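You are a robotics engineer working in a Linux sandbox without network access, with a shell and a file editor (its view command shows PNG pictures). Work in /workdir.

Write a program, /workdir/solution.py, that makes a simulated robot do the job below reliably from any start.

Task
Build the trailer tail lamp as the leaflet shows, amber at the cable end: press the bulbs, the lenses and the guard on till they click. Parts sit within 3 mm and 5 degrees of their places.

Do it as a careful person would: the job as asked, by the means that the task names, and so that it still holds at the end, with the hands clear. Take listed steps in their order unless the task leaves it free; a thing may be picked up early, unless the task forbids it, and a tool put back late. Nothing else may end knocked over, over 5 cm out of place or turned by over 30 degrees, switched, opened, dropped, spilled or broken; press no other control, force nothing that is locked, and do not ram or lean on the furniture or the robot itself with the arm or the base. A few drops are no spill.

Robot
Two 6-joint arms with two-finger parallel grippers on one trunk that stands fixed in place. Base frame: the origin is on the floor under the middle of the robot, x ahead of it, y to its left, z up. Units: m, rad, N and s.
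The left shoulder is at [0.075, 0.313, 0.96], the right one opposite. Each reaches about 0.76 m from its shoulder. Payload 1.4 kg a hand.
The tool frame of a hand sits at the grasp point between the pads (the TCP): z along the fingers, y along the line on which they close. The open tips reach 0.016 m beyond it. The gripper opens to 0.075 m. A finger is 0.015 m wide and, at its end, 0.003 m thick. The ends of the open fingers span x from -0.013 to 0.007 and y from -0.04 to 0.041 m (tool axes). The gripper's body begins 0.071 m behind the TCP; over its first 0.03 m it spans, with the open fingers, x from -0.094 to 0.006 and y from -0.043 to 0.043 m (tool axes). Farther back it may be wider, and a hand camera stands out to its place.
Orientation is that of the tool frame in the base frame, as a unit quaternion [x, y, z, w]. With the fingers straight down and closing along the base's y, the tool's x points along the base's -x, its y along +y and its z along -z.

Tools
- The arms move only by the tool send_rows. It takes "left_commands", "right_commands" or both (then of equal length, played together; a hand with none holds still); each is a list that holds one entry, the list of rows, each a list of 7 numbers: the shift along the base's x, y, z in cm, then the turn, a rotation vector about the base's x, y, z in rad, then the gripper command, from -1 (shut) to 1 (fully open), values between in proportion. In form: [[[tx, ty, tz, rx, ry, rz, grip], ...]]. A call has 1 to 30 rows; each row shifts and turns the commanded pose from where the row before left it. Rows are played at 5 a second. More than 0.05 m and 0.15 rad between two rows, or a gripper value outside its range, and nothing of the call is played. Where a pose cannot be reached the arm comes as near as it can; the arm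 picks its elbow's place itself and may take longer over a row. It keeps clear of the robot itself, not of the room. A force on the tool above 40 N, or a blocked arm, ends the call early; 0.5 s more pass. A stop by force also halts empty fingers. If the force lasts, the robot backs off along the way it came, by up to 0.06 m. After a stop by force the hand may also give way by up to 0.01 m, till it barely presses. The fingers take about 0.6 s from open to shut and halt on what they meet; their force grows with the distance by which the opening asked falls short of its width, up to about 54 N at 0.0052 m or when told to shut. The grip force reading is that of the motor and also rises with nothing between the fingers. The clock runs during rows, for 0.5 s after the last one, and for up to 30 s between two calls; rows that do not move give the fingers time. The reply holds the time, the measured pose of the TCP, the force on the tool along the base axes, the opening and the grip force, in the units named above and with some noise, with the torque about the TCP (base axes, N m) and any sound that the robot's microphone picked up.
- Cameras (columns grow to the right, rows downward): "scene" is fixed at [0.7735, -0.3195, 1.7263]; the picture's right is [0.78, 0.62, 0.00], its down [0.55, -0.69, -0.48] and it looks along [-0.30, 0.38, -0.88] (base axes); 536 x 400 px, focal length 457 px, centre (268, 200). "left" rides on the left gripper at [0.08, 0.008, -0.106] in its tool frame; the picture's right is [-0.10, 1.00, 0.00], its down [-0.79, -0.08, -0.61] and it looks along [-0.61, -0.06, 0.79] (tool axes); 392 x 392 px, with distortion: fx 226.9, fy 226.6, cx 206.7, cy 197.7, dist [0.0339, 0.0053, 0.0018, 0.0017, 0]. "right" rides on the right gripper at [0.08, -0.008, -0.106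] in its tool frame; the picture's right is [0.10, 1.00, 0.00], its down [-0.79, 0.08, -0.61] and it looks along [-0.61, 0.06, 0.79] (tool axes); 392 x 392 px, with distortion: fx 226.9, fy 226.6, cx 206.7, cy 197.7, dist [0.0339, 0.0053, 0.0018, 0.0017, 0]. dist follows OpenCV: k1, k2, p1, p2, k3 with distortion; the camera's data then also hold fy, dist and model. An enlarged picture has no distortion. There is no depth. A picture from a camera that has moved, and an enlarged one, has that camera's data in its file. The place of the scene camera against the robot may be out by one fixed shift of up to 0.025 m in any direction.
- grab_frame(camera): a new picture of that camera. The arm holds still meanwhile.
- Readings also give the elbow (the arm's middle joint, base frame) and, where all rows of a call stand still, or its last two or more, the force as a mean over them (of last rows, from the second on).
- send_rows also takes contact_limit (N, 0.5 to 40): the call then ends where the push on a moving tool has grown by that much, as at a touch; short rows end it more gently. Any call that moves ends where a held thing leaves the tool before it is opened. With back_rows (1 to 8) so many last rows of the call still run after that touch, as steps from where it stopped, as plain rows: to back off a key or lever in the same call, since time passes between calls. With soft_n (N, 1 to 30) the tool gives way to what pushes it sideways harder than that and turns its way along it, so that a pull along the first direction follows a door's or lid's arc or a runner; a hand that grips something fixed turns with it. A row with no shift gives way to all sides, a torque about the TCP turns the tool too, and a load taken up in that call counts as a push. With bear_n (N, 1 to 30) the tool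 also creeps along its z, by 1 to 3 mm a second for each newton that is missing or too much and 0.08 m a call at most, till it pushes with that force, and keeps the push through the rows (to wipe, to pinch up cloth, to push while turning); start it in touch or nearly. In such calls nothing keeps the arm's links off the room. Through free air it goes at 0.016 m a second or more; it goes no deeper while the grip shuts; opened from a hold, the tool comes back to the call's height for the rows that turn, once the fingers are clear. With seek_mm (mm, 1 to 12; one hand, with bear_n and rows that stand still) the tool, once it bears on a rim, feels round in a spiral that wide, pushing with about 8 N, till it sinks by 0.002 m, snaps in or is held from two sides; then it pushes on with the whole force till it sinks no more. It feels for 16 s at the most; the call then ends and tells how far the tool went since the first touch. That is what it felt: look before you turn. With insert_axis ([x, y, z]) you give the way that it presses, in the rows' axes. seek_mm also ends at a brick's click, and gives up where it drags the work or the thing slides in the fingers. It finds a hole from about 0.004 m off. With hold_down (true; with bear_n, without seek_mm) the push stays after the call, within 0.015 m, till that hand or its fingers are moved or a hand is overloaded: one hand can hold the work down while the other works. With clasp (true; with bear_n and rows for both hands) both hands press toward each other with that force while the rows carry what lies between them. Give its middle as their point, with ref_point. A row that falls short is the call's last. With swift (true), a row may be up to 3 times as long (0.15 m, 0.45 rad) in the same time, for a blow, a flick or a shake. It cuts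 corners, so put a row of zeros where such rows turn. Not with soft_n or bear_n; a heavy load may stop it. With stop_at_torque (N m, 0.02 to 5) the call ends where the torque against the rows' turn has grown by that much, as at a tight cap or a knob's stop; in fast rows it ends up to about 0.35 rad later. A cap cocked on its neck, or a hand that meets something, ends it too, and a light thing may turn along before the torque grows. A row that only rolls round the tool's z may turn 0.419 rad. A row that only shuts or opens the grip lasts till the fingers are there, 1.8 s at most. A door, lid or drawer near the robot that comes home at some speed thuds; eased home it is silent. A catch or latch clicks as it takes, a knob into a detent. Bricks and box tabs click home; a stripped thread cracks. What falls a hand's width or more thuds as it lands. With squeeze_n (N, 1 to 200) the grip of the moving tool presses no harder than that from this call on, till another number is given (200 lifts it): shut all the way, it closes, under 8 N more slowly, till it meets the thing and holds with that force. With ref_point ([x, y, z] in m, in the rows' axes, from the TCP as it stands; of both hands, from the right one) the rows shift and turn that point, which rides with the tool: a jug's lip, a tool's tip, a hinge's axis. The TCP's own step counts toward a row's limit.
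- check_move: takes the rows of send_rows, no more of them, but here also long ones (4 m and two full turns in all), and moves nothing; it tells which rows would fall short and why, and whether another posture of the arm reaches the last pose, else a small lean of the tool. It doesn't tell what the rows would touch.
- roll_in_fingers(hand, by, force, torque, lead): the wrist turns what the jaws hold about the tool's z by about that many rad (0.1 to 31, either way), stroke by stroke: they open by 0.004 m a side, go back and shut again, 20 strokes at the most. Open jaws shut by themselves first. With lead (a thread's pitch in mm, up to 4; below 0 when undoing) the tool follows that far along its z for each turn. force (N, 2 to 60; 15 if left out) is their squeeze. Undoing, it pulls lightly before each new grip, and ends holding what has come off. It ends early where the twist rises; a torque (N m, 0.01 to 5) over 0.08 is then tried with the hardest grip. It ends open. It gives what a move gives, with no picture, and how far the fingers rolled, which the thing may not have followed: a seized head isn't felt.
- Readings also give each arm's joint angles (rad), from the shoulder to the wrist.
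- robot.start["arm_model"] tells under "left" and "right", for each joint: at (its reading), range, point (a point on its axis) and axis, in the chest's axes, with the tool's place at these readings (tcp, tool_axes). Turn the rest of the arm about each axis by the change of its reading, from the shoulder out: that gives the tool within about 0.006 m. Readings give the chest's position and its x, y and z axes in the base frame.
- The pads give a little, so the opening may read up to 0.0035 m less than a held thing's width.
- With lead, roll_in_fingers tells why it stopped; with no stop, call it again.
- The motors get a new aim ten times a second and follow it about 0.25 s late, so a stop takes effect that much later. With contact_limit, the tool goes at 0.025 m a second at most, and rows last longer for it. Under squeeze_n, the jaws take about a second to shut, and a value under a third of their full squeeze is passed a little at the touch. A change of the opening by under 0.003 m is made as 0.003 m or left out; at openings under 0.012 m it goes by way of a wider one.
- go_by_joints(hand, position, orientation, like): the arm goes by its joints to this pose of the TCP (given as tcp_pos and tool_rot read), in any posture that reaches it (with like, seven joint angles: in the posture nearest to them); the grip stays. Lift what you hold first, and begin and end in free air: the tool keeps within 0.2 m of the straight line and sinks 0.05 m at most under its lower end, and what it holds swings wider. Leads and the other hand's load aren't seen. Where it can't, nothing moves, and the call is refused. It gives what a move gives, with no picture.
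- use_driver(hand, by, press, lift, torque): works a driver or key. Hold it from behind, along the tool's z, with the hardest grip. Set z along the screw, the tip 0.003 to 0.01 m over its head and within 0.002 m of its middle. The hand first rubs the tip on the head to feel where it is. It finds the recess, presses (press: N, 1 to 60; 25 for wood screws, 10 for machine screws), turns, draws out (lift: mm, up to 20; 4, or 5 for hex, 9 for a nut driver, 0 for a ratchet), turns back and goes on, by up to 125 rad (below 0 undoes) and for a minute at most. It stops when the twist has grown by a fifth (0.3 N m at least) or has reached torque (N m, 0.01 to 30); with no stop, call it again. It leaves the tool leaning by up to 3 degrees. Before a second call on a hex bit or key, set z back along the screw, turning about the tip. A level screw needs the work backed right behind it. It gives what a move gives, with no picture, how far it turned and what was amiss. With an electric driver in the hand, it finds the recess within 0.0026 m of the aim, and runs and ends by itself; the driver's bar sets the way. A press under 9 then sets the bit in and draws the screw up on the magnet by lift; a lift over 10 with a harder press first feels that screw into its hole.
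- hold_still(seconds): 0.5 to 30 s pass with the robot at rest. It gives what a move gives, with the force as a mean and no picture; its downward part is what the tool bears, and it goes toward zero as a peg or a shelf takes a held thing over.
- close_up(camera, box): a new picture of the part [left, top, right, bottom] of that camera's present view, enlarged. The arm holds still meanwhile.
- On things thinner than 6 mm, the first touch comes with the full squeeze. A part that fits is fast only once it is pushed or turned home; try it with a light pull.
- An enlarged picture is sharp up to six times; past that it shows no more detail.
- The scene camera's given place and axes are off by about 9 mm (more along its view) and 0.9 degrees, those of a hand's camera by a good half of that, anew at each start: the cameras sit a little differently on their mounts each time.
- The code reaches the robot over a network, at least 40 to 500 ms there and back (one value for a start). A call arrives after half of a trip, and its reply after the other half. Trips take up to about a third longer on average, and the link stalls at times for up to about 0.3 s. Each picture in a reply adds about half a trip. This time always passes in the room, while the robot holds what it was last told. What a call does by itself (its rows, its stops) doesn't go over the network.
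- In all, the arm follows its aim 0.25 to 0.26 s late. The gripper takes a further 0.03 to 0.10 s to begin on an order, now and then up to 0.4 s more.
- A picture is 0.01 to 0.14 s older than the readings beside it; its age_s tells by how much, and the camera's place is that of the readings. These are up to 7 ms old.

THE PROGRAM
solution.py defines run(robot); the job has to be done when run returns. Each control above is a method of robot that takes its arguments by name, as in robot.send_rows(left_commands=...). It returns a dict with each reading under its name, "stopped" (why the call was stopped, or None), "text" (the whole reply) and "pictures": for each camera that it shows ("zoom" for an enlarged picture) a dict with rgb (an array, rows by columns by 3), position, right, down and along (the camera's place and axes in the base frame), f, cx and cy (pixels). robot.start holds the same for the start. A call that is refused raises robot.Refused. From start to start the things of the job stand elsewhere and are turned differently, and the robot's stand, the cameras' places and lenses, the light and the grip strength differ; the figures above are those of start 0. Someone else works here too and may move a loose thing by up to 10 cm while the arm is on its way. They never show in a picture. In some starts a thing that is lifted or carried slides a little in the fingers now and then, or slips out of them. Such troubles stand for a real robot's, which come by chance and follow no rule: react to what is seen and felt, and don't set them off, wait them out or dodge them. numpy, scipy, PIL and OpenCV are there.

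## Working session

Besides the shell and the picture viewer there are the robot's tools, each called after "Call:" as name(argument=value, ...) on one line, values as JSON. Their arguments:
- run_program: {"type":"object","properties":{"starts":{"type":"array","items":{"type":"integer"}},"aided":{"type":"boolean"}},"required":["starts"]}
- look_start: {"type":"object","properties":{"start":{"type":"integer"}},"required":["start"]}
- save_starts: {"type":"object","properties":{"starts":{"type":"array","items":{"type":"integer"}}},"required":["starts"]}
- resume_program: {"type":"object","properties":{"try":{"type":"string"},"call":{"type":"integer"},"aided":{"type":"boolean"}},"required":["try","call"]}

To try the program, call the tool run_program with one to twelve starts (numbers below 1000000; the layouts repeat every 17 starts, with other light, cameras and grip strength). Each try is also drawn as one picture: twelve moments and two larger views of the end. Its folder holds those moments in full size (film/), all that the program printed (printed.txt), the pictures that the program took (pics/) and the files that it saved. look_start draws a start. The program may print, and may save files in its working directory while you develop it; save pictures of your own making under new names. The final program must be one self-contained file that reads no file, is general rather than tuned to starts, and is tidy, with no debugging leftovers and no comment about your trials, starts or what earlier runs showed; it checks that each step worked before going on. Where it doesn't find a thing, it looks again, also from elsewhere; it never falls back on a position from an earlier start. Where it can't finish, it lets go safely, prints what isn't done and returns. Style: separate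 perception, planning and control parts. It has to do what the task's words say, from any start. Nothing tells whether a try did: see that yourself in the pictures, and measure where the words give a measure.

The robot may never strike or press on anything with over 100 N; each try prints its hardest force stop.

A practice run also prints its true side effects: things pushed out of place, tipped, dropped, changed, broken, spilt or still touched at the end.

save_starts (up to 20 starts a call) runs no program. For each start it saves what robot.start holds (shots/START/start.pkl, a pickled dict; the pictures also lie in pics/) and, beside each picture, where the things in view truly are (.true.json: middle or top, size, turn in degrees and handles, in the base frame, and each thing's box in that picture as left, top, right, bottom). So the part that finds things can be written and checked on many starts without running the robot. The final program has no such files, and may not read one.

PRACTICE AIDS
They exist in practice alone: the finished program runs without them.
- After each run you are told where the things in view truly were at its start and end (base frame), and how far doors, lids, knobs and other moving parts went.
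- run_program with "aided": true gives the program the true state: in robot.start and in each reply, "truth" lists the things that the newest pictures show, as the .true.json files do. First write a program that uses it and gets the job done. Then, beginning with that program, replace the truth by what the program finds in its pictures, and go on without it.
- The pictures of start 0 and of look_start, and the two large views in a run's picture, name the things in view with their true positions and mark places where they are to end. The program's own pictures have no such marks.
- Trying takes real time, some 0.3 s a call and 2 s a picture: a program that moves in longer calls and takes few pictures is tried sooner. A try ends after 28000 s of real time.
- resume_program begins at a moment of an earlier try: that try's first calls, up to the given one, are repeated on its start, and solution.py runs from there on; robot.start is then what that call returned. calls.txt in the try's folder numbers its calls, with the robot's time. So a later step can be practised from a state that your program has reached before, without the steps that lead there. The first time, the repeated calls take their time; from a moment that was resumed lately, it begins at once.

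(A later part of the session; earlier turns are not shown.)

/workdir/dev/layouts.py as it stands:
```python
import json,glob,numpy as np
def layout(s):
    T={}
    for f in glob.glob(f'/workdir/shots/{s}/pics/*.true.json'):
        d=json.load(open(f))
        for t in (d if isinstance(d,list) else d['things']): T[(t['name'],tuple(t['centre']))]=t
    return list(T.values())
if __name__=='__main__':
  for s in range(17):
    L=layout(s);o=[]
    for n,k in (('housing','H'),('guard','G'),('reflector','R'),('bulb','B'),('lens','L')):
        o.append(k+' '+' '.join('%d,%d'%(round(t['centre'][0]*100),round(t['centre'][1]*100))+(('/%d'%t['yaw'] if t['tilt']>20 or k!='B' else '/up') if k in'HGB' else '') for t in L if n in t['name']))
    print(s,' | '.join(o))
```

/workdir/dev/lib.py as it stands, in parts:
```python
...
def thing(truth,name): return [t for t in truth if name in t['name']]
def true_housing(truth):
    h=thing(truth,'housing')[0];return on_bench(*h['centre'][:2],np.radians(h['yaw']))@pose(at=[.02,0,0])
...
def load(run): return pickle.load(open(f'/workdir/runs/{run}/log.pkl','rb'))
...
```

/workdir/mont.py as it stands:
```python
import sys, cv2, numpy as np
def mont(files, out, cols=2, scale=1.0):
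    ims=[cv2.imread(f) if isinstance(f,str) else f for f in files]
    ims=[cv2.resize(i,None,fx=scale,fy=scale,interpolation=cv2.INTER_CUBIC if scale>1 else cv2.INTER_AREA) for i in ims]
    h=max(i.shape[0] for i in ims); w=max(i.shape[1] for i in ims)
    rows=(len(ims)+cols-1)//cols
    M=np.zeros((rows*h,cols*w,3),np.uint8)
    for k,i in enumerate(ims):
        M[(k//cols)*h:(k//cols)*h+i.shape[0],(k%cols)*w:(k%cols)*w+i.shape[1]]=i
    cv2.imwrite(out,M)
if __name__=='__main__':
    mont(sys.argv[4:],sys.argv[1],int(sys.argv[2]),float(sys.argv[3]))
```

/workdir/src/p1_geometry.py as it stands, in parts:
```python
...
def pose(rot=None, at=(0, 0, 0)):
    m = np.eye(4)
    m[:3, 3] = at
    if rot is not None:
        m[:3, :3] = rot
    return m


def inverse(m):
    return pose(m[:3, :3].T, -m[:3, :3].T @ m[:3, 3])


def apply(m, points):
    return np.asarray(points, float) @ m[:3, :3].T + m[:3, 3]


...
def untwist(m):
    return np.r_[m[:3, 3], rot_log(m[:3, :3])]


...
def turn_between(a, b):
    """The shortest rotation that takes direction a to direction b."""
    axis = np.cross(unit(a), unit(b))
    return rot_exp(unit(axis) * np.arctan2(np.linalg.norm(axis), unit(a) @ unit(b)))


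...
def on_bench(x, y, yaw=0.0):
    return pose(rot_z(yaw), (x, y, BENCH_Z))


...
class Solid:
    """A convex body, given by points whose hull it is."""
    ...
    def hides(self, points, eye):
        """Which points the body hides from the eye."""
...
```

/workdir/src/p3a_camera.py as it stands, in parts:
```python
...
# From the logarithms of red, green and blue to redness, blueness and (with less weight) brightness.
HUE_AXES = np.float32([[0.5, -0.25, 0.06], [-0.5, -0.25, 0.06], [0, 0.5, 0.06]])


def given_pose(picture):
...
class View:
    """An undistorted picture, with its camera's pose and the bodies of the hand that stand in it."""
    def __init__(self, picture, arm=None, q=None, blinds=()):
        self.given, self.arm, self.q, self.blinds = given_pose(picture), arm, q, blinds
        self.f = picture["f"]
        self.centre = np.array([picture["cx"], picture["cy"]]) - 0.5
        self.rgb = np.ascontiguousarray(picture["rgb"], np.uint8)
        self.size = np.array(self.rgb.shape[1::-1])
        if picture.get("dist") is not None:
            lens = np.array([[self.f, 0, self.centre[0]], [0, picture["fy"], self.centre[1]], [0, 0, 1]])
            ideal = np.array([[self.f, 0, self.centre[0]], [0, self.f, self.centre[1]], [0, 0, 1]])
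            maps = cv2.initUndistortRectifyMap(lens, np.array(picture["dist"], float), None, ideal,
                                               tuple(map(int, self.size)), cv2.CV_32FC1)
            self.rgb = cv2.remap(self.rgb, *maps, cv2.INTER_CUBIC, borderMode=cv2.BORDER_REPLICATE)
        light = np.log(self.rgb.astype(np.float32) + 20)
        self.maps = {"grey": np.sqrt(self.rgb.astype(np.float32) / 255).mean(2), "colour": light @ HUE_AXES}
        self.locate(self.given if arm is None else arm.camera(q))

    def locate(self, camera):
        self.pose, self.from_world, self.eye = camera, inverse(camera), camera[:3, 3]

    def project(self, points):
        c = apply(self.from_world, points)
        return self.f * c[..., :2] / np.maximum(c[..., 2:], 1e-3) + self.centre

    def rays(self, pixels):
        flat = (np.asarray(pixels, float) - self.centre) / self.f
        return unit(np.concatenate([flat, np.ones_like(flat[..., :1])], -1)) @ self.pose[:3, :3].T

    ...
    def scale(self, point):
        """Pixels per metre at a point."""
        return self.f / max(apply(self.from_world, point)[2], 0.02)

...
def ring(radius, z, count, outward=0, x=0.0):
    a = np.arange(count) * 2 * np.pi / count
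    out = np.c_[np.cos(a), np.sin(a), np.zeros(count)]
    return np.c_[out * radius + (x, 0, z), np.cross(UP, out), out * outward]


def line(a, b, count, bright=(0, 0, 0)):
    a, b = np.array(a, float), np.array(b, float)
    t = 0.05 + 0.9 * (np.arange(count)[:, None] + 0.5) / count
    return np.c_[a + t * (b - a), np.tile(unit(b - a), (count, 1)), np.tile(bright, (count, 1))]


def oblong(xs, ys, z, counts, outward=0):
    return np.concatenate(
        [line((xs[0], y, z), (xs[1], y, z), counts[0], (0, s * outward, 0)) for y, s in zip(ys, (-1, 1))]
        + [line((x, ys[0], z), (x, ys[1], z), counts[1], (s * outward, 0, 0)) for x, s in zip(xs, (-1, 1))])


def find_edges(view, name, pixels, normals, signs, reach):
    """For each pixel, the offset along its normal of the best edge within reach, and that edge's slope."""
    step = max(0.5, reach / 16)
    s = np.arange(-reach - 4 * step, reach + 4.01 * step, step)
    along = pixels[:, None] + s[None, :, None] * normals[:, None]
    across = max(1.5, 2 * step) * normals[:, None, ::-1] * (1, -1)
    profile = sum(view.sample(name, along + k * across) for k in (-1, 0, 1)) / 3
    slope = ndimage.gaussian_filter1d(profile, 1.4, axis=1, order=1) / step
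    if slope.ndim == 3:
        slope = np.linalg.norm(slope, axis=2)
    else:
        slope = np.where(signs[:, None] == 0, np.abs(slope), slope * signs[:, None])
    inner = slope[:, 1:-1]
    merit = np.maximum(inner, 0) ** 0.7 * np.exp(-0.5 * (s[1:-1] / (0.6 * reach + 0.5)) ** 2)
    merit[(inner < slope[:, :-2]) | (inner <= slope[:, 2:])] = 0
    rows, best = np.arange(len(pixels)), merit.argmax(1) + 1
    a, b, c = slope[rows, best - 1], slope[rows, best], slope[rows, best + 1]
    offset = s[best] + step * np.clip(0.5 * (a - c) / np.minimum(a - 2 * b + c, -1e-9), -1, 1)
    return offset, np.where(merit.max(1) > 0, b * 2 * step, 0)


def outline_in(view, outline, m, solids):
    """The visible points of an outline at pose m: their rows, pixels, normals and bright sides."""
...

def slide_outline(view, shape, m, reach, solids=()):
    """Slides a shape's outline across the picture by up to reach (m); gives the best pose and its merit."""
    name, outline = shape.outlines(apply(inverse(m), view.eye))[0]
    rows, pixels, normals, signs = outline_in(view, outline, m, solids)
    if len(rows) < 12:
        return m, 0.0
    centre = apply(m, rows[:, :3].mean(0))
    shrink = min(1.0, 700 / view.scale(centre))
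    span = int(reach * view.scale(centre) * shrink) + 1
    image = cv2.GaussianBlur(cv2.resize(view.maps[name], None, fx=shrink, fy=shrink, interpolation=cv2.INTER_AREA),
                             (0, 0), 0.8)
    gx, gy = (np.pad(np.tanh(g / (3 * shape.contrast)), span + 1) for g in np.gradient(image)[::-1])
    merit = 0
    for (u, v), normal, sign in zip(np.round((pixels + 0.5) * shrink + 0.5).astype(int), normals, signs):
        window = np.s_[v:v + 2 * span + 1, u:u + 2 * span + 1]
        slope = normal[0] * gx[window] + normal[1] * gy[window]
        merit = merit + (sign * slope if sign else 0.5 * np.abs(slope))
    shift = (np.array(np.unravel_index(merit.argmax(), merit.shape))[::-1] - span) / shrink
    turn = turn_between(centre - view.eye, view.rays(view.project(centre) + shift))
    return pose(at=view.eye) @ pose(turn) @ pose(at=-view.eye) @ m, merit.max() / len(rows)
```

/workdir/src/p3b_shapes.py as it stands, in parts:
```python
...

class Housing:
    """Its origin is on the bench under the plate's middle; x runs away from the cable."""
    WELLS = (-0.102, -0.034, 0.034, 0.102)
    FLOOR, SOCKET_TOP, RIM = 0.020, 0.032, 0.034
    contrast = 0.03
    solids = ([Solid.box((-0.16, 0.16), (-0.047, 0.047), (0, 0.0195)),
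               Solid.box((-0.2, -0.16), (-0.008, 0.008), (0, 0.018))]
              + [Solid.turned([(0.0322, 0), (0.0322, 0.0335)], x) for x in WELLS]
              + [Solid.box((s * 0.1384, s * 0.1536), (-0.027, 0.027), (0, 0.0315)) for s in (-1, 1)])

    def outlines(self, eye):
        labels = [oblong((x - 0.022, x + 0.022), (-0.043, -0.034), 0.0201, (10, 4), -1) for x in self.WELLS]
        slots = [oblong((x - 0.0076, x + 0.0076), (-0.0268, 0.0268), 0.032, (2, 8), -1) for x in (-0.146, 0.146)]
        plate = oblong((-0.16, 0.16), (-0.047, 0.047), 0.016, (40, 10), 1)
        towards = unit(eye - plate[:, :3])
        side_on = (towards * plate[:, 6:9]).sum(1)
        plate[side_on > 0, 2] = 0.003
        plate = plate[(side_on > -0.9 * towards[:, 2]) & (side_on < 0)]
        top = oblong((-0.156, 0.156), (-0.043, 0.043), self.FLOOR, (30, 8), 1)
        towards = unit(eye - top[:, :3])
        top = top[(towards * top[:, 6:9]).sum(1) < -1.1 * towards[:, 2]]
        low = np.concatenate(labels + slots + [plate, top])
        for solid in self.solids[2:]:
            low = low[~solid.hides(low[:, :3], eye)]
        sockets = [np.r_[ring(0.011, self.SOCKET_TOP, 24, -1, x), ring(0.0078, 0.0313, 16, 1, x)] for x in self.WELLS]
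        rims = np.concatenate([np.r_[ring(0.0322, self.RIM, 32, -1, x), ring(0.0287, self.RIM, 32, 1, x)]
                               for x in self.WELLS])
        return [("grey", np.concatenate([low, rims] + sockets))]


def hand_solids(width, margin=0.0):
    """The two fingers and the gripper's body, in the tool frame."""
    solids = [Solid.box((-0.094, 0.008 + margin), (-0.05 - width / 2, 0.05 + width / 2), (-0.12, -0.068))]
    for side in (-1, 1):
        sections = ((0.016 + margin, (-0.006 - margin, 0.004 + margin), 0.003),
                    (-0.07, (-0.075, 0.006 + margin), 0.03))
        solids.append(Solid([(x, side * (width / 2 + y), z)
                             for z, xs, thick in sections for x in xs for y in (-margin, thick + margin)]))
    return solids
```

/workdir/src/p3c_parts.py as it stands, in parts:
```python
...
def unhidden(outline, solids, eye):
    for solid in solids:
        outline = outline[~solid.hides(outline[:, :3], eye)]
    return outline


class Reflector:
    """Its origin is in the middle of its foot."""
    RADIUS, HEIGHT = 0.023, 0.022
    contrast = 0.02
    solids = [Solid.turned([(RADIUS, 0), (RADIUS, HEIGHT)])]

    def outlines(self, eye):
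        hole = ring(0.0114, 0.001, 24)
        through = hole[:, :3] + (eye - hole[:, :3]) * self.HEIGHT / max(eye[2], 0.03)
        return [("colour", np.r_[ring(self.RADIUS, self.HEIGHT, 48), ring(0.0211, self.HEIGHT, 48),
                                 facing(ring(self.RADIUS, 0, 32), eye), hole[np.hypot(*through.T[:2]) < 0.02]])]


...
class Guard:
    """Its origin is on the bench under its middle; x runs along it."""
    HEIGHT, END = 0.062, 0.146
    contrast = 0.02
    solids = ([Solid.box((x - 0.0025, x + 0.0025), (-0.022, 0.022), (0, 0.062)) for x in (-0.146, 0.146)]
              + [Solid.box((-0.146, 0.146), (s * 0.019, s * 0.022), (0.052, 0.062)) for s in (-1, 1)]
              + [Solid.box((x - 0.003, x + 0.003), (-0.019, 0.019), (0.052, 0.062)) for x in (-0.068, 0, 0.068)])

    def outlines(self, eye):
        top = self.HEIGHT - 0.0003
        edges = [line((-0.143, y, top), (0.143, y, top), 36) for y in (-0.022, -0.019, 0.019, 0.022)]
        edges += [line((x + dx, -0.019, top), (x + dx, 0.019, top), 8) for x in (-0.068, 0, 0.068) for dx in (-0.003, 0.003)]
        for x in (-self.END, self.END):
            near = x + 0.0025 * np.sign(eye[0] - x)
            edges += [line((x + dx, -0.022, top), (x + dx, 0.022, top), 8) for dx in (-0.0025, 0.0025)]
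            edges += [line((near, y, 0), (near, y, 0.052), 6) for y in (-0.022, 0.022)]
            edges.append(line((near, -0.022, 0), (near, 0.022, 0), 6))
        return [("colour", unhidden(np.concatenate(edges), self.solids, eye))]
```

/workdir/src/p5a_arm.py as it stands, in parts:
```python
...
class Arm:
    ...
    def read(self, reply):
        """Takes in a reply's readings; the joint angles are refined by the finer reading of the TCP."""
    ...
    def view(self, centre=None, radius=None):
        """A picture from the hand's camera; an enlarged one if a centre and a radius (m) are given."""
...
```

View /workdir/v/a.png

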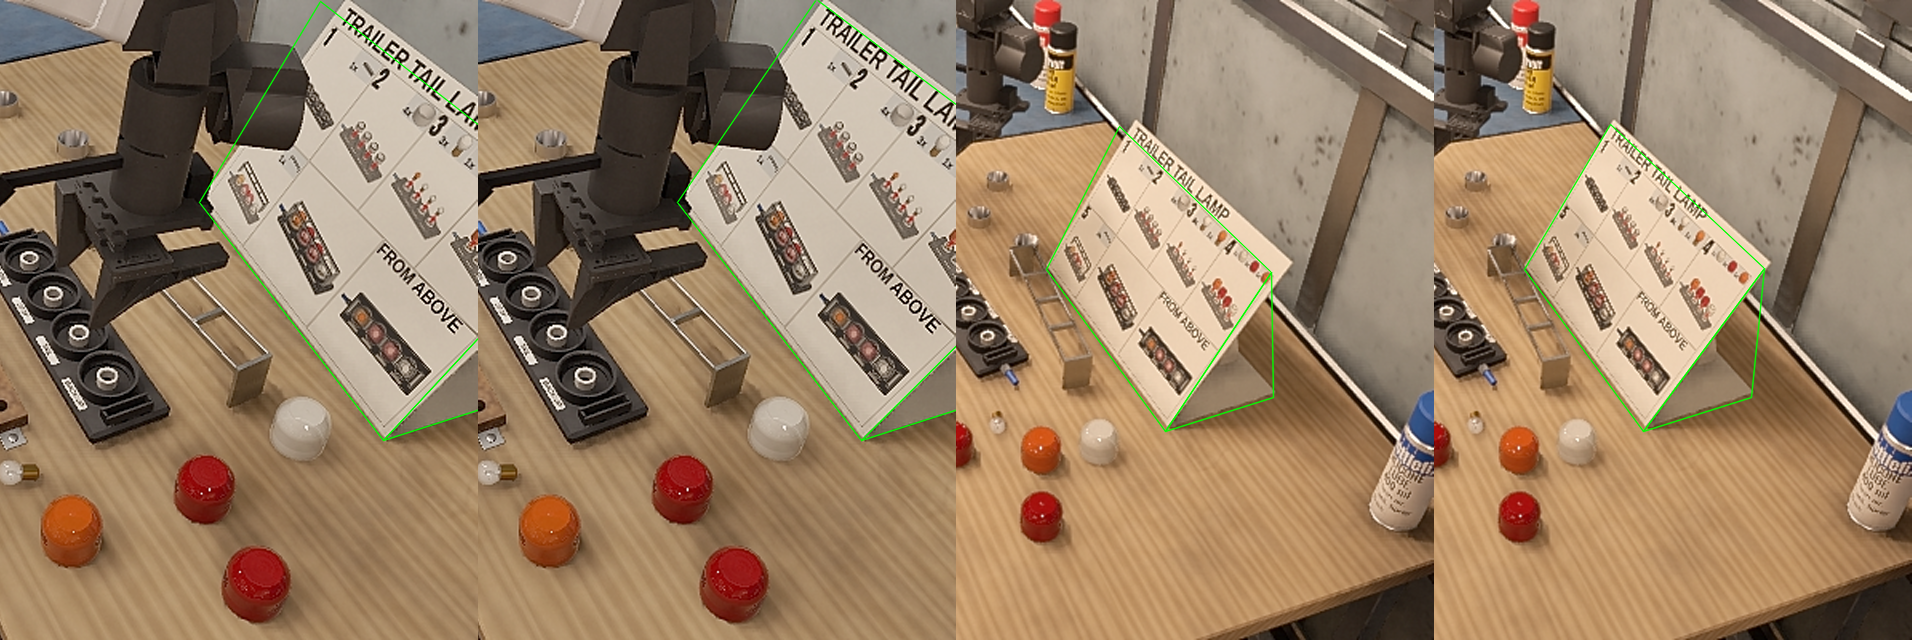

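```bash
cd /workdir && python3 - <<'E'
s=open('src/p3b_shapes.py').read()
i=s.index('def hand_solids')
s=s[:i]+'''class Block:
    """The cork block for the bulbs. Its origin is on the bench under its middle; x runs along it."""
    HOLES = (-0.084, -0.028, 0.028, 0.084)
    HOLE_FLOOR, TOP = 0.005, 0.018
    contrast = 0.02
    solids = [Solid.box((-0.106, 0.106), (-0.022, 0.022), (0, TOP)),
              Solid.box((-0.126, 0.126), (-0.011, 0.011), (0, 0.003)),
              Solid.box((-0.121, 0.121), (-0.005, 0.005), (0, 0.006))]
    plan = Plan((0.145, 0.04), TOP, 0.002,
                [((-0.126, 0.126), (-0.011, 0.011), METAL), ((-0.106, 0.106), (-0.022, 0.022), (0.04, 0, -0.04))]
                + [((x - 0.007, x + 0.007), (-0.007, 0.007), (0.02, 0.02, -0.2)) for x in HOLES])

    def outlines(self, eye):
        tabs = unhidden(oblong((-0.126, 0.126), (-0.011, 0.011), 0.002, (56, 5)), self.solids[:1], eye)
        return [("colour", np.concatenate([oblong((-0.106, 0.106), (-0.022, 0.022), self.TOP, (24, 6)),
                                           tabs[np.abs(tabs[:, 0]) > 0.106]]
                                          + [ring(0.0076, self.TOP, 16, 0, x) for x in self.HOLES]))]


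class Leaflet:
    """Its origin is the middle of its face's lower edge; y runs to its back."""
    FACE = [(-0.21, 0, 0.002), (0.21, 0, 0.002), (0.21, 0.153, 0.265), (-0.21, 0.153, 0.265)]
    contrast = 0.03
    solids = [Solid(FACE + [(-0.21, 0.193, 0), (0.21, 0.193, 0)])]
    plan = Plan((0.25, 0.035), 0.0, 0.004, [((-0.21, 0.21), (0, 0.035), PAPER)])

    def outlines(self, eye):
        return [("colour", np.concatenate([line(self.FACE[k - 1], self.FACE[k], n) for k, n in enumerate((20, 40, 20))]))]


def hand_solids(width, margin=0.0):
    """The gripper's body and its fingers, in the tool frame."""
    body = Solid.box((-0.098, 0.007 + margin), (-0.047, 0.047), (-0.105, -0.064))
    sections = [(0.016 + margin, -0.009, 0.003), (-0.02, -0.037, 0.01), (-0.044, -0.06, 0.02), (-0.054, -0.096, 0.029),
                (-0.07, -0.096, 0.029)]
    return [body] + [Solid([(x, side * (width / 2 + y), z) for z, back, thick in pair
                            for x in (back - margin, 0.006 + margin) for y in (-margin, thick + margin)])
                     for side in (-1, 1) for pair in zip(sections, sections[1:])]
'''
s=s.replace('''

class Housing:''','''
# Colours, as their differences in redness, blueness and brightness from the bench.
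METAL, PAPER, BLACK = (-0.1, 0.17, 0.0), (-0.08, 0.13, 0.05), (-0.1, 0.17, -0.25)


class Plan:
    """A coarse picture of a shape from above, painted from boxes: (x range, y range, colour)."""

    def __init__(self, half_size, height, step, boxes):
        self.height, self.step = height, step
        xs, ys = (np.arange(-round(half / step), round(half / step) + 1) * step for half in half_size)
        self.image = np.zeros((len(ys), len(xs), 3), np.float32)
        for box_x, box_y, colour in boxes:
            cover_x, cover_y = (np.clip(np.minimum(v - low, high - v) / step + 0.5, 0, 1)
                                for v, (low, high) in ((xs, box_x), (ys, box_y)))
            self.image += np.outer(cover_y, cover_x)[..., None] * (colour - self.image)
        self.image = cv2.GaussianBlur(self.image, (0, 0), 1.0)


class Housing:''')
s=s.replace('''for s in (-1, 1)])

    def outlines(self, eye):
        labels''','''for s in (-1, 1)])
    plan = Plan((0.19, 0.065), 0.024, 0.004,
                [((-0.16, 0.16), (-0.047, 0.047), BLACK)]
                + [((x - 0.022, x + 0.022), (-0.043, -0.034), PAPER) for x in WELLS]
                + [((x - 0.009, x + 0.009), (-0.009, 0.009), METAL) for x in WELLS])

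    def outlines(self, eye):
        labels''')
s=s.replace('''        low = np.concatenate(labels + slots + [plate, top])
        for solid in self.solids[2:]:
            low = low[~solid.hides(low[:, :3], eye)]
''','''        low = unhidden(np.concatenate(labels + slots + [plate, top]), self.solids[2:], eye)
''')
open('src/p3b_shapes.py','w').write(s)
# move outline helpers next to the others
p=open('src/p3c_parts.py').read();i=p.index('class Reflector');helpers=p[:i].strip('\n');p='\n\n'+p[i:]
p=p.replace('''(0.052, 0.062)) for x in (-0.068, 0, 0.068)])
''','''(0.052, 0.062)) for x in (-0.068, 0, 0.068)])
    plan = Plan((0.16, 0.036), HEIGHT, 0.002,
                [((-0.146, 0.146), (y - 0.0015, y + 0.0015), METAL) for y in (-0.0205, 0.0205)]
                + [((x - 0.003, x + 0.003), (-0.022, 0.022), METAL) for x in (-0.146, -0.068, 0, 0.068, 0.146)])
''')
open('src/p3c_parts.py','w').write(p)
a=open('src/p3a_camera.py').read();i=a.index('def find_edges');a=a[:i]+helpers+'\n\n\n'+a[i:]
i=a.index('def slide_outline')
a=a[:i]+'''def slide_outline(view, shape, m, reach, solids=()):
    """Slides a shape's outline across the picture by up to reach (m); gives the best pose and its merit."""
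    name, outline = shape.outlines(apply(inverse(m), view.eye))[0]
    rows, pixels, normals, signs = outline_in(view, outline, m, solids)
    if len(rows) < 12:
        return m, 0.0
    centre = apply(m, rows[:, :3].mean(0))
    shrink = min(1.0, 0.7 ** round(np.log(800 / view.scale(centre)) / np.log(0.7)))
    span = min(int(reach * view.scale(centre) * shrink) + 1, EDGE_BORDER - 1)
    slope_x, slope_y, cosine, sine = view.edges(name, shrink, shape.contrast)
    merit = 0
    for (u, v), (nx, ny), sign in zip(np.round((pixels + 0.5) * shrink - 0.5).astype(int) + EDGE_BORDER, normals, signs):
        window = np.s_[v - span:v + span + 1, u - span:u + span + 1]
        if sign:
            merit = merit + sign * (nx * slope_x[window] + ny * slope_y[window])
        else:
            merit = merit + (nx * nx - ny * ny) * cosine[window] + 2 * nx * ny * sine[window]
    shift = (np.array(np.unravel_index(merit.argmax(), merit.shape))[::-1] - span) / shrink
    turn = turn_between(centre - view.eye, view.rays(view.project(centre) + shift))
    return pose(at=view.eye) @ pose(turn) @ pose(at=-view.eye) @ m, merit.max() / len(rows)


def match_plan(view, plan, centre, radius, yaws):
    """Where the picture, laid flat at the plan's height, looks most like the plan: (merit, pose) for each yaw."""
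    half = int(radius / plan.step) + plan.image.shape[1] // 2
    lens = np.array([[view.f, 0, view.centre[0]], [0, view.f, view.centre[1]], [0, 0, 1]])
    grid = np.array([[plan.step, 0, -half * plan.step], [0, plan.step, -half * plan.step], [0, 0, plan.height], [0, 0, 1]])
    blurred = cv2.GaussianBlur(view.maps["colour"], (0, 0), max(0.5, 0.7 * plan.step * view.scale((*centre[:2], BENCH_Z))))
    grain = np.random.default_rng(0).normal(0, 0.01, (2 * half, 2 * half, 3)).astype(np.float32)
    found = []
    for yaw in yaws:
        frame = on_bench(*centre[:2], yaw)
        flat = cv2.warpPerspective(blurred, lens @ (view.from_world @ frame)[:3] @ grid, (2 * half, 2 * half),
                                   flags=cv2.WARP_INVERSE_MAP | cv2.INTER_LINEAR, borderMode=cv2.BORDER_REPLICATE)
        _, merit, _, corner = cv2.minMaxLoc(cv2.matchTemplate(flat + grain, plan.image, cv2.TM_CCOEFF_NORMED))
        middle = (np.array(corner) + np.array(plan.image.shape[1::-1]) // 2 - half) * plan.step
        found.append((merit, frame @ pose(at=(*middle, 0))))
    return sorted(found, key=lambda match: -match[0])
'''
a=a.replace('''[0, 0.5, 0.06]])
''','''[0, 0.5, 0.06]])
EDGE_BORDER = 70
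''')
a=a.replace('''"colour": light @ HUE_AXES}
''','''"colour": light @ HUE_AXES}
        self.edge_maps = {}
''')
a=a.replace('''borderMode=cv2.BORDER_REPLICATE)


# An outline''','''borderMode=cv2.BORDER_REPLICATE)

    def edges(self, name, shrink, contrast):
        """A shrunk map's slopes, and its edges as the cosine and sine of twice their direction; all saturate."""
        if (name, shrink, contrast) not in self.edge_maps:
            image = cv2.resize(self.maps[name], None, fx=shrink, fy=shrink, interpolation=cv2.INTER_AREA)
            gy, gx = np.gradient(np.atleast_3d(cv2.GaussianBlur(image, (0, 0), 0.8)) / contrast, axis=(0, 1))
            energy = (gx * gx + gy * gy).sum(2) + 0.25
            maps = (np.tanh(gx[..., 0] / 3), np.tanh(gy[..., 0] / 3),
                    (gx * gx - gy * gy).sum(2) / energy, 2 * (gx * gy).sum(2) / energy)
            self.edge_maps[name, shrink, contrast] = [np.pad(m, EDGE_BORDER) for m in maps]
        return self.edge_maps[name, shrink, contrast]


# An outline''')
open('src/p3a_camera.py','w').write(a)
h=open('src/p0_head.py').read().replace('import itertools\n','import functools\nimport itertools\n');open('src/p0_head.py','w').write(h)
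E
cat > dev/t16.py <<'E'
from lib import *
from layouts import layout
for s in range(17):
    st=pickle.load(open(f'/workdir/shots/{s}/start.pkl','rb'));v=View(st['pictures']['scene']);T=layout(s);H=true_housing(T);t=time.time()
    M=match_plan(v,Housing.plan,(.45,0),.6,np.radians(np.arange(0,360,5)));d=untwist(inverse(H)@M[0][1]);far=[m for m in M if np.abs(untwist(inverse(M[0][1])@m[1])[[0,1,5]]/(.05,.05,.4)).max()>1]
    print(s,'%.2f next %.2f'%(M[0][0],far[0][0]),np.round(d[[0,1,5]],3),'%.1fs'%(time.time()-t),end=' | ')
    M=match_plan(v,Leaflet.plan,(.6,0),.6,np.radians(np.arange(0,360,4)));print('leaf %.2f'%M[0][0],np.round(untwist(inverse(H)@M[0][1])[[0,1,5]],2),end=' | ')
    M=match_plan(v,Block.plan,H[:3,3],.25,np.radians(np.arange(0,180,4)));print('block %.2f'%M[0][0],np.round(untwist(inverse(H)@M[0][1])[[0,1,5]],2),end=' | ')
    g=thing(T,'guard')[0];G=on_bench(*g['centre'][:2],np.radians(g['yaw']));M=match_plan(v,Guard.plan,H[:3,3],.25,np.radians(np.arange(0,180,3)));print('guard %.2f'%M[0][0],np.round(untwist(inverse(G)@M[0][1])[[0,1,5]],2))
E
export OMP_NUM_THREADS=1; cd dev && time python3 t16.py
```

```text
0 0.80 next 0.74 [ 0.018 -0.016  0.035] 1.1s | leaf 0.90 [0.08 0.23 0.26] | block 0.50 [ 0.02 -0.12 -3.09] | guard 0.49 [-0.01  0.02  0.02]
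1 0.75 next 0.69 [ 0.032 -0.026 -0.   ] 1.2s | leaf 0.80 [0.41 0.55 1.15] | block 0.39 [ 0.03 -0.14 -3.11] | guard 0.18 [-0.17  0.02 -0.02]
2 0.73 next 0.67 [ 0.011  0.004 -0.017] 1.0s | leaf 0.86 [ 0.01  0.28 -0.02] | block 0.41 [ 0.06 -0.13  3.12] | guard 0.52 [0.   0.01 3.14]
3 0.76 next 0.69 [ 0.018  0.02  -0.017] 1.1s | leaf 0.83 [0.06 0.3  0.02] | block 0.39 [-0.01  0.38  2.74] | guard 0.55 [ 0.01  0.03 -3.12]
4 0.71 next 0.66 [ 0.053  0.013 -0.017] 1.1s | leaf 0.78 [-0.34  0.78 -2.16] | block 0.33 [-0.25  0.03 -2.02] | guard 0.17 [ 0.12 -0.37  2.97]
5 0.44 next 0.44 [-0.062 -0.477  3.054] 1.2s | leaf 0.89 [0.13 0.31 0.1 ] | block 0.34 [-0.05 -0.22  2.97] | guard 0.28 [-0.12  0.03 -3.12]
6 0.79 next 0.73 [-0.033 -0.011 -0.   ] 1.0s | leaf 0.85 [-0.1   0.24  0.03] | block 0.34 [0.06 0.19 2.62] | guard 0.36 [ 0.04 -0.    0.  ]
7 0.57 next 0.54 [ 0.    -0.022 -0.   ] 1.1s | leaf 0.81 [-0.59 -0.27 -2.48] | block 0.33 [-0.01 -0.14 -3.11] | guard 0.18 [0.19 0.43 0.17]
8 0.57 next 0.53 [-0.06  -0.006 -0.   ] 1.0s | leaf 0.93 [-0.09  0.29  0.03] | block 0.39 [ 0.01 -0.12 -3.11] | guard 0.20 [ 0.05 -0.16  0.  ]
9 0.76 next 0.68 [ 0.051  0.01  -0.017] 1.1s | leaf 0.86 [0.06 0.28 0.03] | block 0.37 [ 0.   -0.12 -3.04] | guard 0.33 [0.06 0.01 3.11]
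10 0.68 next 0.61 [ 0.005  0.002 -0.017] 1.2s | leaf 0.86 [-0.06  0.28 -0.12] | block 0.46 [ 0.02 -0.13  3.09] | guard 0.21 [-0.19 -0.34  3.09]
11 0.74 next 0.67 [-0.017  0.001 -0.   ] 1.1s | leaf 0.74 [-0.87  0.11 -0.4 ] | block 0.35 [0.14 0.14 2.18] | guard 0.40 [-0.02  0.    3.12]
12 0.77 next 0.73 [ 0.027  0.013 -0.017] 1.0s | leaf 0.90 [-0.08  0.28  0.09] | block 0.38 [0.16 0.15 2.25] | guard 0.54 [0.02 0.01 3.14]
13 0.77 next 0.71 [-0.008 -0.02   0.035] 1.2s | leaf 0.88 [-0.07  0.26 -0.07] | block 0.37 [-0.14  0.33  2.79] | guard 0.34 [-0.02 -0.02 -3.11]
14 0.80 next 0.72 [ 0.005 -0.017 -0.017] 1.0s | leaf 0.86 [ 0.07  0.23 -0.05] | block 0.38 [ 0.03 -0.14 -3.05] | guard 0.50 [-0.   -0.01 -3.11]
15 0.71 next 0.70 [0.045 0.033 0.017] 1.2s | leaf 0.80 [-0.12 -0.16  3.07] | block 0.35 [-0.19 -0.06 -0.28] | guard 0.34 [-0.04 -0.03  3.14]
16 0.72 next 0.68 [ 0.01  -0.    -0.035] 1.1s | leaf 0.88 [-0.02  0.28  0.14] | block 0.38 [-0.1   0.34  2.86] | guard 0.49 [0.01 0.   3.12]
real	1m14.107s
user	1m7.600s
sys	0m10.282s
```

```bash
cd /workdir; ls -la . src dev; cat src/p0_head.py src/p1_geometry.py src/p2_kinematics.py
```

```text
.:
total 48
drwxr-xr-x 10 agent agent 4096 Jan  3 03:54 .
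drwxr-xr-x 22 root  root  4096 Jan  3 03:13 ..
drwxr-xr-x  2 agent agent 4096 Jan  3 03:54 __pycache__
drwxr-xr-x  3 agent agent 4096 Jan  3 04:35 dev
-rw-r--r--  1 agent agent  632 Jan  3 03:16 mont.py
drwxr-xr-x  2 agent agent 4096 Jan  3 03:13 pics
drwxr-xr-x 13 agent agent 4096 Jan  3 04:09 runs
drwxr-xr-x 19 agent agent 4096 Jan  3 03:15 shots
-rw-r--r--  1 agent agent 1493 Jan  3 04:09 solution.py
drwxr-xr-x  2 agent agent 4096 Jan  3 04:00 src
drwxr-xr-x  3 agent agent 4096 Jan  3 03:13 start0
drwxr-xr-x  2 agent agent 4096 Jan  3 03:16 v

dev:
total 120
drwxr-xr-x  3 agent agent 4096 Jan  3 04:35 .
drwxr-xr-x 10 agent agent 4096 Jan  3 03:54 ..
drwxr-xr-x  2 agent agent 4096 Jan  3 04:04 __pycache__
-rw-r--r--  1 agent agent 4953 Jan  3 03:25 core.py
-rw-r--r--  1 agent agent 6185 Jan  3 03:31 edge.py
-rw-r--r--  1 agent agent 1574 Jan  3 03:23 kin0.py
-rw-r--r--  1 agent agent  660 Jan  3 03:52 layouts.py
-rw-r--r--  1 agent agent 1974 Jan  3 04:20 lib.py
-rw-r--r--  1 agent agent 1631 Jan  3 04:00 shapefit.py
-rw-r--r--  1 agent agent  576 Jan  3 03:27 show.py
-rw-r--r--  1 agent agent  889 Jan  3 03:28 t1.py
-rw-r--r--  1 agent agent 3162 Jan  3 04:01 t10.py
-rw-r--r--  1 agent agent 1160 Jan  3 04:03 t11.py
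-rw-r--r--  1 agent agent  941 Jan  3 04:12 t12.py
-rw-r--r--  1 agent agent 1386 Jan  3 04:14 t13.py
-rw-r--r--  1 agent agent 1187 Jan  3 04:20 t14.py
-rw-r--r--  1 agent agent  907 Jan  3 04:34 t15.py
-rw-r--r--  1 agent agent 1051 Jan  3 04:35 t16.py
-rw-r--r--  1 agent agent 1294 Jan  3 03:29 t2.py
-rw-r--r--  1 agent agent 1564 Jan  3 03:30 t3.py
-rw-r--r--  1 agent agent 1532 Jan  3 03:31 t4.py
-rw-r--r--  1 agent agent 2388 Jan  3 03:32 t5.py
-rw-r--r--  1 agent agent  494 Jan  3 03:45 t6.py
-rw-r--r--  1 agent agent 1913 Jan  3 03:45 t7.py
-rw-r--r--  1 agent agent 1668 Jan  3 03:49 t8.py
-rw-r--r--  1 agent agent  888 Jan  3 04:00 t9.py
-rw-r--r--  1 agent agent 4180 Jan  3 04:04 xp.py

src:
total 60
drwxr-xr-x  2 agent agent  4096 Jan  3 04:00 .
drwxr-xr-x 10 agent agent  4096 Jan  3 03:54 ..
-rw-r--r--  1 agent agent   545 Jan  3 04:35 p0_head.py
-rw-r--r--  1 agent agent  3652 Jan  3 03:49 p1_geometry.py
-rw-r--r--  1 agent agent  5034 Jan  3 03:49 p2_kinematics.py
-rw-r--r--  1 agent agent 13526 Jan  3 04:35 p3a_camera.py
-rw-r--r--  1 agent agent  5392 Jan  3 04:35 p3b_shapes.py
-rw-r--r--  1 agent agent  3179 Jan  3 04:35 p3c_parts.py
-rw-r--r--  1 agent agent  5079 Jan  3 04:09 p5a_arm.py
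"""Builds the trailer tail lamp: reflectors, bulbs, lenses and the stone guard.

The file has five parts: geometry, kinematics, perception, planning and control, followed by the job.
Poses are 4 x 4 matrices. The world frame is the base frame, pinned to the bench by the lamp housing.
"""
import functools
import itertools
from dataclasses import dataclass, field

import cv2
import numpy as np
from scipy import ndimage
from scipy.optimize import least_squares
from scipy.spatial import ConvexHull
from scipy.spatial.transform import Rotation


# ======================================================================================================
# Geometry
# ======================================================================================================

UP = np.array([0.0, 0.0, 1.0])
BENCH_Z = 0.74


def rot_x(a):
    c, s = np.cos(a), np.sin(a)
    return np.array([[1, 0, 0], [0, c, -s], [0, s, c]])


def rot_y(a):
    c, s = np.cos(a), np.sin(a)
    return np.array([[c, 0, s], [0, 1, 0], [-s, 0, c]])


def rot_z(a):
    c, s = np.cos(a), np.sin(a)
    return np.array([[c, -s, 0], [s, c, 0], [0, 0, 1]])


def rot_exp(vector):
    return cv2.Rodrigues(np.array(vector, float))[0]


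def rot_log(matrix):
    return Rotation.from_matrix(matrix).as_rotvec()


def pose(rot=None, at=(0, 0, 0)):
    m = np.eye(4)
    m[:3, 3] = at
    if rot is not None:
        m[:3, :3] = rot
    return m


def inverse(m):
    return pose(m[:3, :3].T, -m[:3, :3].T @ m[:3, 3])


def apply(m, points):
    return np.asarray(points, float) @ m[:3, :3].T + m[:3, 3]


def shifted(m, by):
    return pose(m[:3, :3], m[:3, 3] + by)


def twist(x):
    """The pose with shift x[:3] and rotation vector x[3:6]."""
    return pose(rot_exp(x[3:6]), x[:3])


def untwist(m):
    return np.r_[m[:3, 3], rot_log(m[:3, :3])]


def blend(a, b, t):
    turn = rot_log(b[:3, :3] @ a[:3, :3].T)
    return pose(rot_exp(turn * t) @ a[:3, :3], a[:3, 3] + t * (b[:3, 3] - a[:3, 3]))


def unit(v):
    return v / (np.linalg.norm(v, axis=-1, keepdims=True) + 1e-12)


def turn_between(a, b):
    """The shortest rotation that takes direction a to direction b."""
    axis = np.cross(unit(a), unit(b))
    return rot_exp(unit(axis) * np.arctan2(np.linalg.norm(axis), unit(a) @ unit(b)))


def heading(v):
    return np.arctan2(v[1], v[0])


def lean(m):
    """The angle between a pose's z and the vertical."""
    return np.arccos(np.clip(m[2, 2], -1, 1))


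def on_bench(x, y, yaw=0.0):
    return pose(rot_z(yaw), (x, y, BENCH_Z))


def flat_distance(a, b):
    return np.hypot(a[0] - b[0], a[1] - b[1])


class Solid:
    """A convex body, given by points whose hull it is."""

    def __init__(self, points, planes=None):
        self.points = np.asarray(points, float)
        self.planes = np.unique(np.round(ConvexHull(points).equations, 7), axis=0) if planes is None else planes
        self.low, self.high = self.points.min(0), self.points.max(0)

    @classmethod
    def box(cls, xs, ys, zs):
        return cls(list(itertools.product(xs, ys, zs)))

    @classmethod
    def turned(cls, profile, x=0.0):
        """A body of revolution about the vertical through (x, 0), from its (radius, height) pairs."""
        angles = np.arange(16) * np.pi / 8
        return cls([(x + r * np.cos(a), r * np.sin(a), z) for r, z in profile for a in angles])

    def placed(self, m):
        normals = self.planes[:, :3] @ m[:3, :3].T
        return Solid(apply(m, self.points), np.c_[normals, self.planes[:, 3] - normals @ m[:3, 3]])

    def distance(self, points):
        """A lower bound of each point's distance; below zero inside."""
        return (points @ self.planes[:, :3].T + self.planes[:, 3]).max(-1)

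    def hides(self, points, eye):
        """Which points the body hides from the eye."""
        length = np.linalg.norm(eye - points, axis=1)
        slope = (eye - points) @ self.planes[:, :3].T / length[:, None]
        slope[np.abs(slope) < 1e-9] = 1e-9
        t = -(points @ self.planes[:, :3].T + self.planes[:, 3]) / slope
        enter, leave = np.where(slope < 0, t, -9).max(1), np.where(slope > 0, t, 9).min(1)
        return (leave > np.maximum(enter, 0) + 0.0015) & (enter < length)


# ======================================================================================================
# Kinematics: the arm as it is read, and the arm as the pictures show it to be
# ======================================================================================================

SIDES = ("left", "right")
ARM_FOOT = {"left": np.array([0.06, 0.3, 0.96]), "right": np.array([0.06, -0.3, 0.96])}
SHOULDER, UPPER_ARM, FOREARM, WRIST, ELBOW_BEND = 0.02, 0.264, 0.25224, 0.074, 0.2402
TOOL = np.array([0.044, 0.0, 0.1663])
# Joints: azimuth, shoulder, elbow, wrist pitch, wrist yaw, roll.
JOINT_LOW = np.array([-2.5, -1.536, ELBOW_BEND, -1.536, -1.536, -2.059])
JOINT_HIGH = np.array([2.5, 2.059, 3.054, 1.536, 1.536, 2.059])
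BACKLASH = np.array([0.0029, 0.001, 0.0002, 0.0005, 0.0013, 0.0009])


def hand_rot(azimuth, tilt):
    """The fingers lean by tilt towards azimuth and close across it; the camera looks that way too."""
    return rot_z(azimuth) @ rot_y(np.pi - tilt)


def skeleton(side, q):
    """A point on each joint's axis, the axes, and the pose of the TCP."""
    plane = rot_z(q[0])
    pitch = np.array([q[1], q[1] + q[2] - ELBOW_BEND, q[1] + q[2] + q[3]])
    links = np.c_[np.sin(pitch), np.zeros(3), np.cos(pitch)] * [[UPPER_ARM], [FOREARM], [WRIST]]
    steps = np.r_[[[0, 0, 0], [SHOULDER, 0, 0]], links, [[0, 0, 0]]]
    points = ARM_FOOT[side] + np.cumsum(steps, 0) @ plane.T
    wrist = plane @ rot_y(pitch[2])
    hand = wrist @ rot_x(q[4]) @ rot_z(q[5])
    axes = np.array([UP, plane[:, 1], plane[:, 1], plane[:, 1], wrist[:, 0], hand[:, 2]])
    return points, axes, pose(hand, points[5] + hand @ TOOL)


def forward(side, q):
    return skeleton(side, q)[2]


def backward(side, m):
    """The joint angles for a pose of the TCP, or None if it is too far."""
    w = m[:3, 3] - m[:3, :3] @ TOOL - ARM_FOOT[side]
    azimuth = heading(w)
    r = rot_z(-azimuth) @ m[:3, :3]
    pitch = np.arctan2(r[0, 2], r[2, 2]) % (2 * np.pi)
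    x, z = np.hypot(w[0], w[1]) - SHOULDER - WRIST * np.sin(pitch), w[2] - WRIST * np.cos(pitch)
    c = (x * x + z * z - UPPER_ARM ** 2 - FOREARM ** 2) / (2 * UPPER_ARM * FOREARM)
    if abs(c) > 1:
        return None
    bend = np.arccos(c)
    shoulder = np.arctan2(x, z) - np.arctan2(FOREARM * np.sin(bend), UPPER_ARM + FOREARM * np.cos(bend))
    elbow = bend + ELBOW_BEND
    return np.array([azimuth, shoulder, elbow, pitch - shoulder - elbow,
                     -np.arcsin(np.clip(r[1, 2], -1, 1)), np.arctan2(r[1, 0], r[1, 1])])


def joint_room(q):
    """How far the joints are from their nearest end."""
    return -1.0 if q is None else min((q - JOINT_LOW).min(), (JOINT_HIGH - q).min())


def weight_levers(q):
    """The arm's weight about the shoulder, the elbow and the wrist, in units of its greatest value."""
    upper, fore, hand = np.sin([q[1], q[1] + q[2] - ELBOW_BEND, q[1] + q[2] + q[3]])
    return np.array([0.5 * upper + 0.4 * fore + 0.1 * hand, 0.75 * fore + 0.25 * hand, hand])


class ArmModel:
    """Maps joint readings to true poses; it learns from pictures of the housing."""

    # Expected sizes of: joint zeros (6), sag (3), the foot's pose (6), the camera's mount (6).
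    SPREAD = np.r_[0.004, 0.015, 0.015, 0.05, 0.015, 0.06, [0.008] * 3,
                   [0.03] * 3, 0.012, 0.015, 0.03, [0.004] * 3, [0.006] * 3]

    def __init__(self, side, mount):
        self.side, self.given_mount = side, mount
        self.sightings = []
        self.adopt(np.zeros(len(self.SPREAD)))

    def adopt(self, x):
        self.x = x
        self.foot = pose(at=ARM_FOOT[self.side]) @ twist(x[9:15]) @ pose(at=-ARM_FOOT[self.side])
        self.mount = self.given_mount @ twist(x[15:21])

    def offsets(self, q):
        return self.x[:6] + np.r_[0, self.x[6:9] * weight_levers(q), 0, 0]

    def tcp(self, q):
        return self.foot @ forward(self.side, q + self.offsets(q))

    def camera(self, q):
        return self.tcp(q) @ self.mount

    def joints(self, m):
        """The readings at which the TCP truly has this pose, or None."""
        q = backward(self.side, inverse(self.foot) @ m)
        return None if q is None else q - self.offsets(q - self.x[:6])

    def learn(self, q, housing, seen, covariance):
        """Takes in that at readings q the housing had the pose seen in the camera's frame."""
        tcp = apply(inverse(self.camera(q) @ seen), self.tcp(q)[:3, 3])
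        lever = np.eye(6)
        lever[:3, 3:] = np.cross(np.eye(3), tcp)
        unmodelled = lever @ np.diag([0.0005] * 3 + [0.002] * 3) ** 2 @ lever.T
        self.sightings.append((q, housing, seen, np.linalg.cholesky(np.linalg.inv(covariance + unmodelled)).T))
        self.adopt(least_squares(self.misfit, self.x, x_scale=self.SPREAD, max_nfev=8).x)

    def misfit(self, x):
        self.adopt(x)
        errors = [w @ untwist(inverse(self.camera(q) @ seen) @ housing) for q, housing, seen, w in self.sightings]
        errors = [e / (1 + e @ e / 40) ** 0.25 for e in errors]
        return np.concatenate(errors + [x / self.SPREAD])
```

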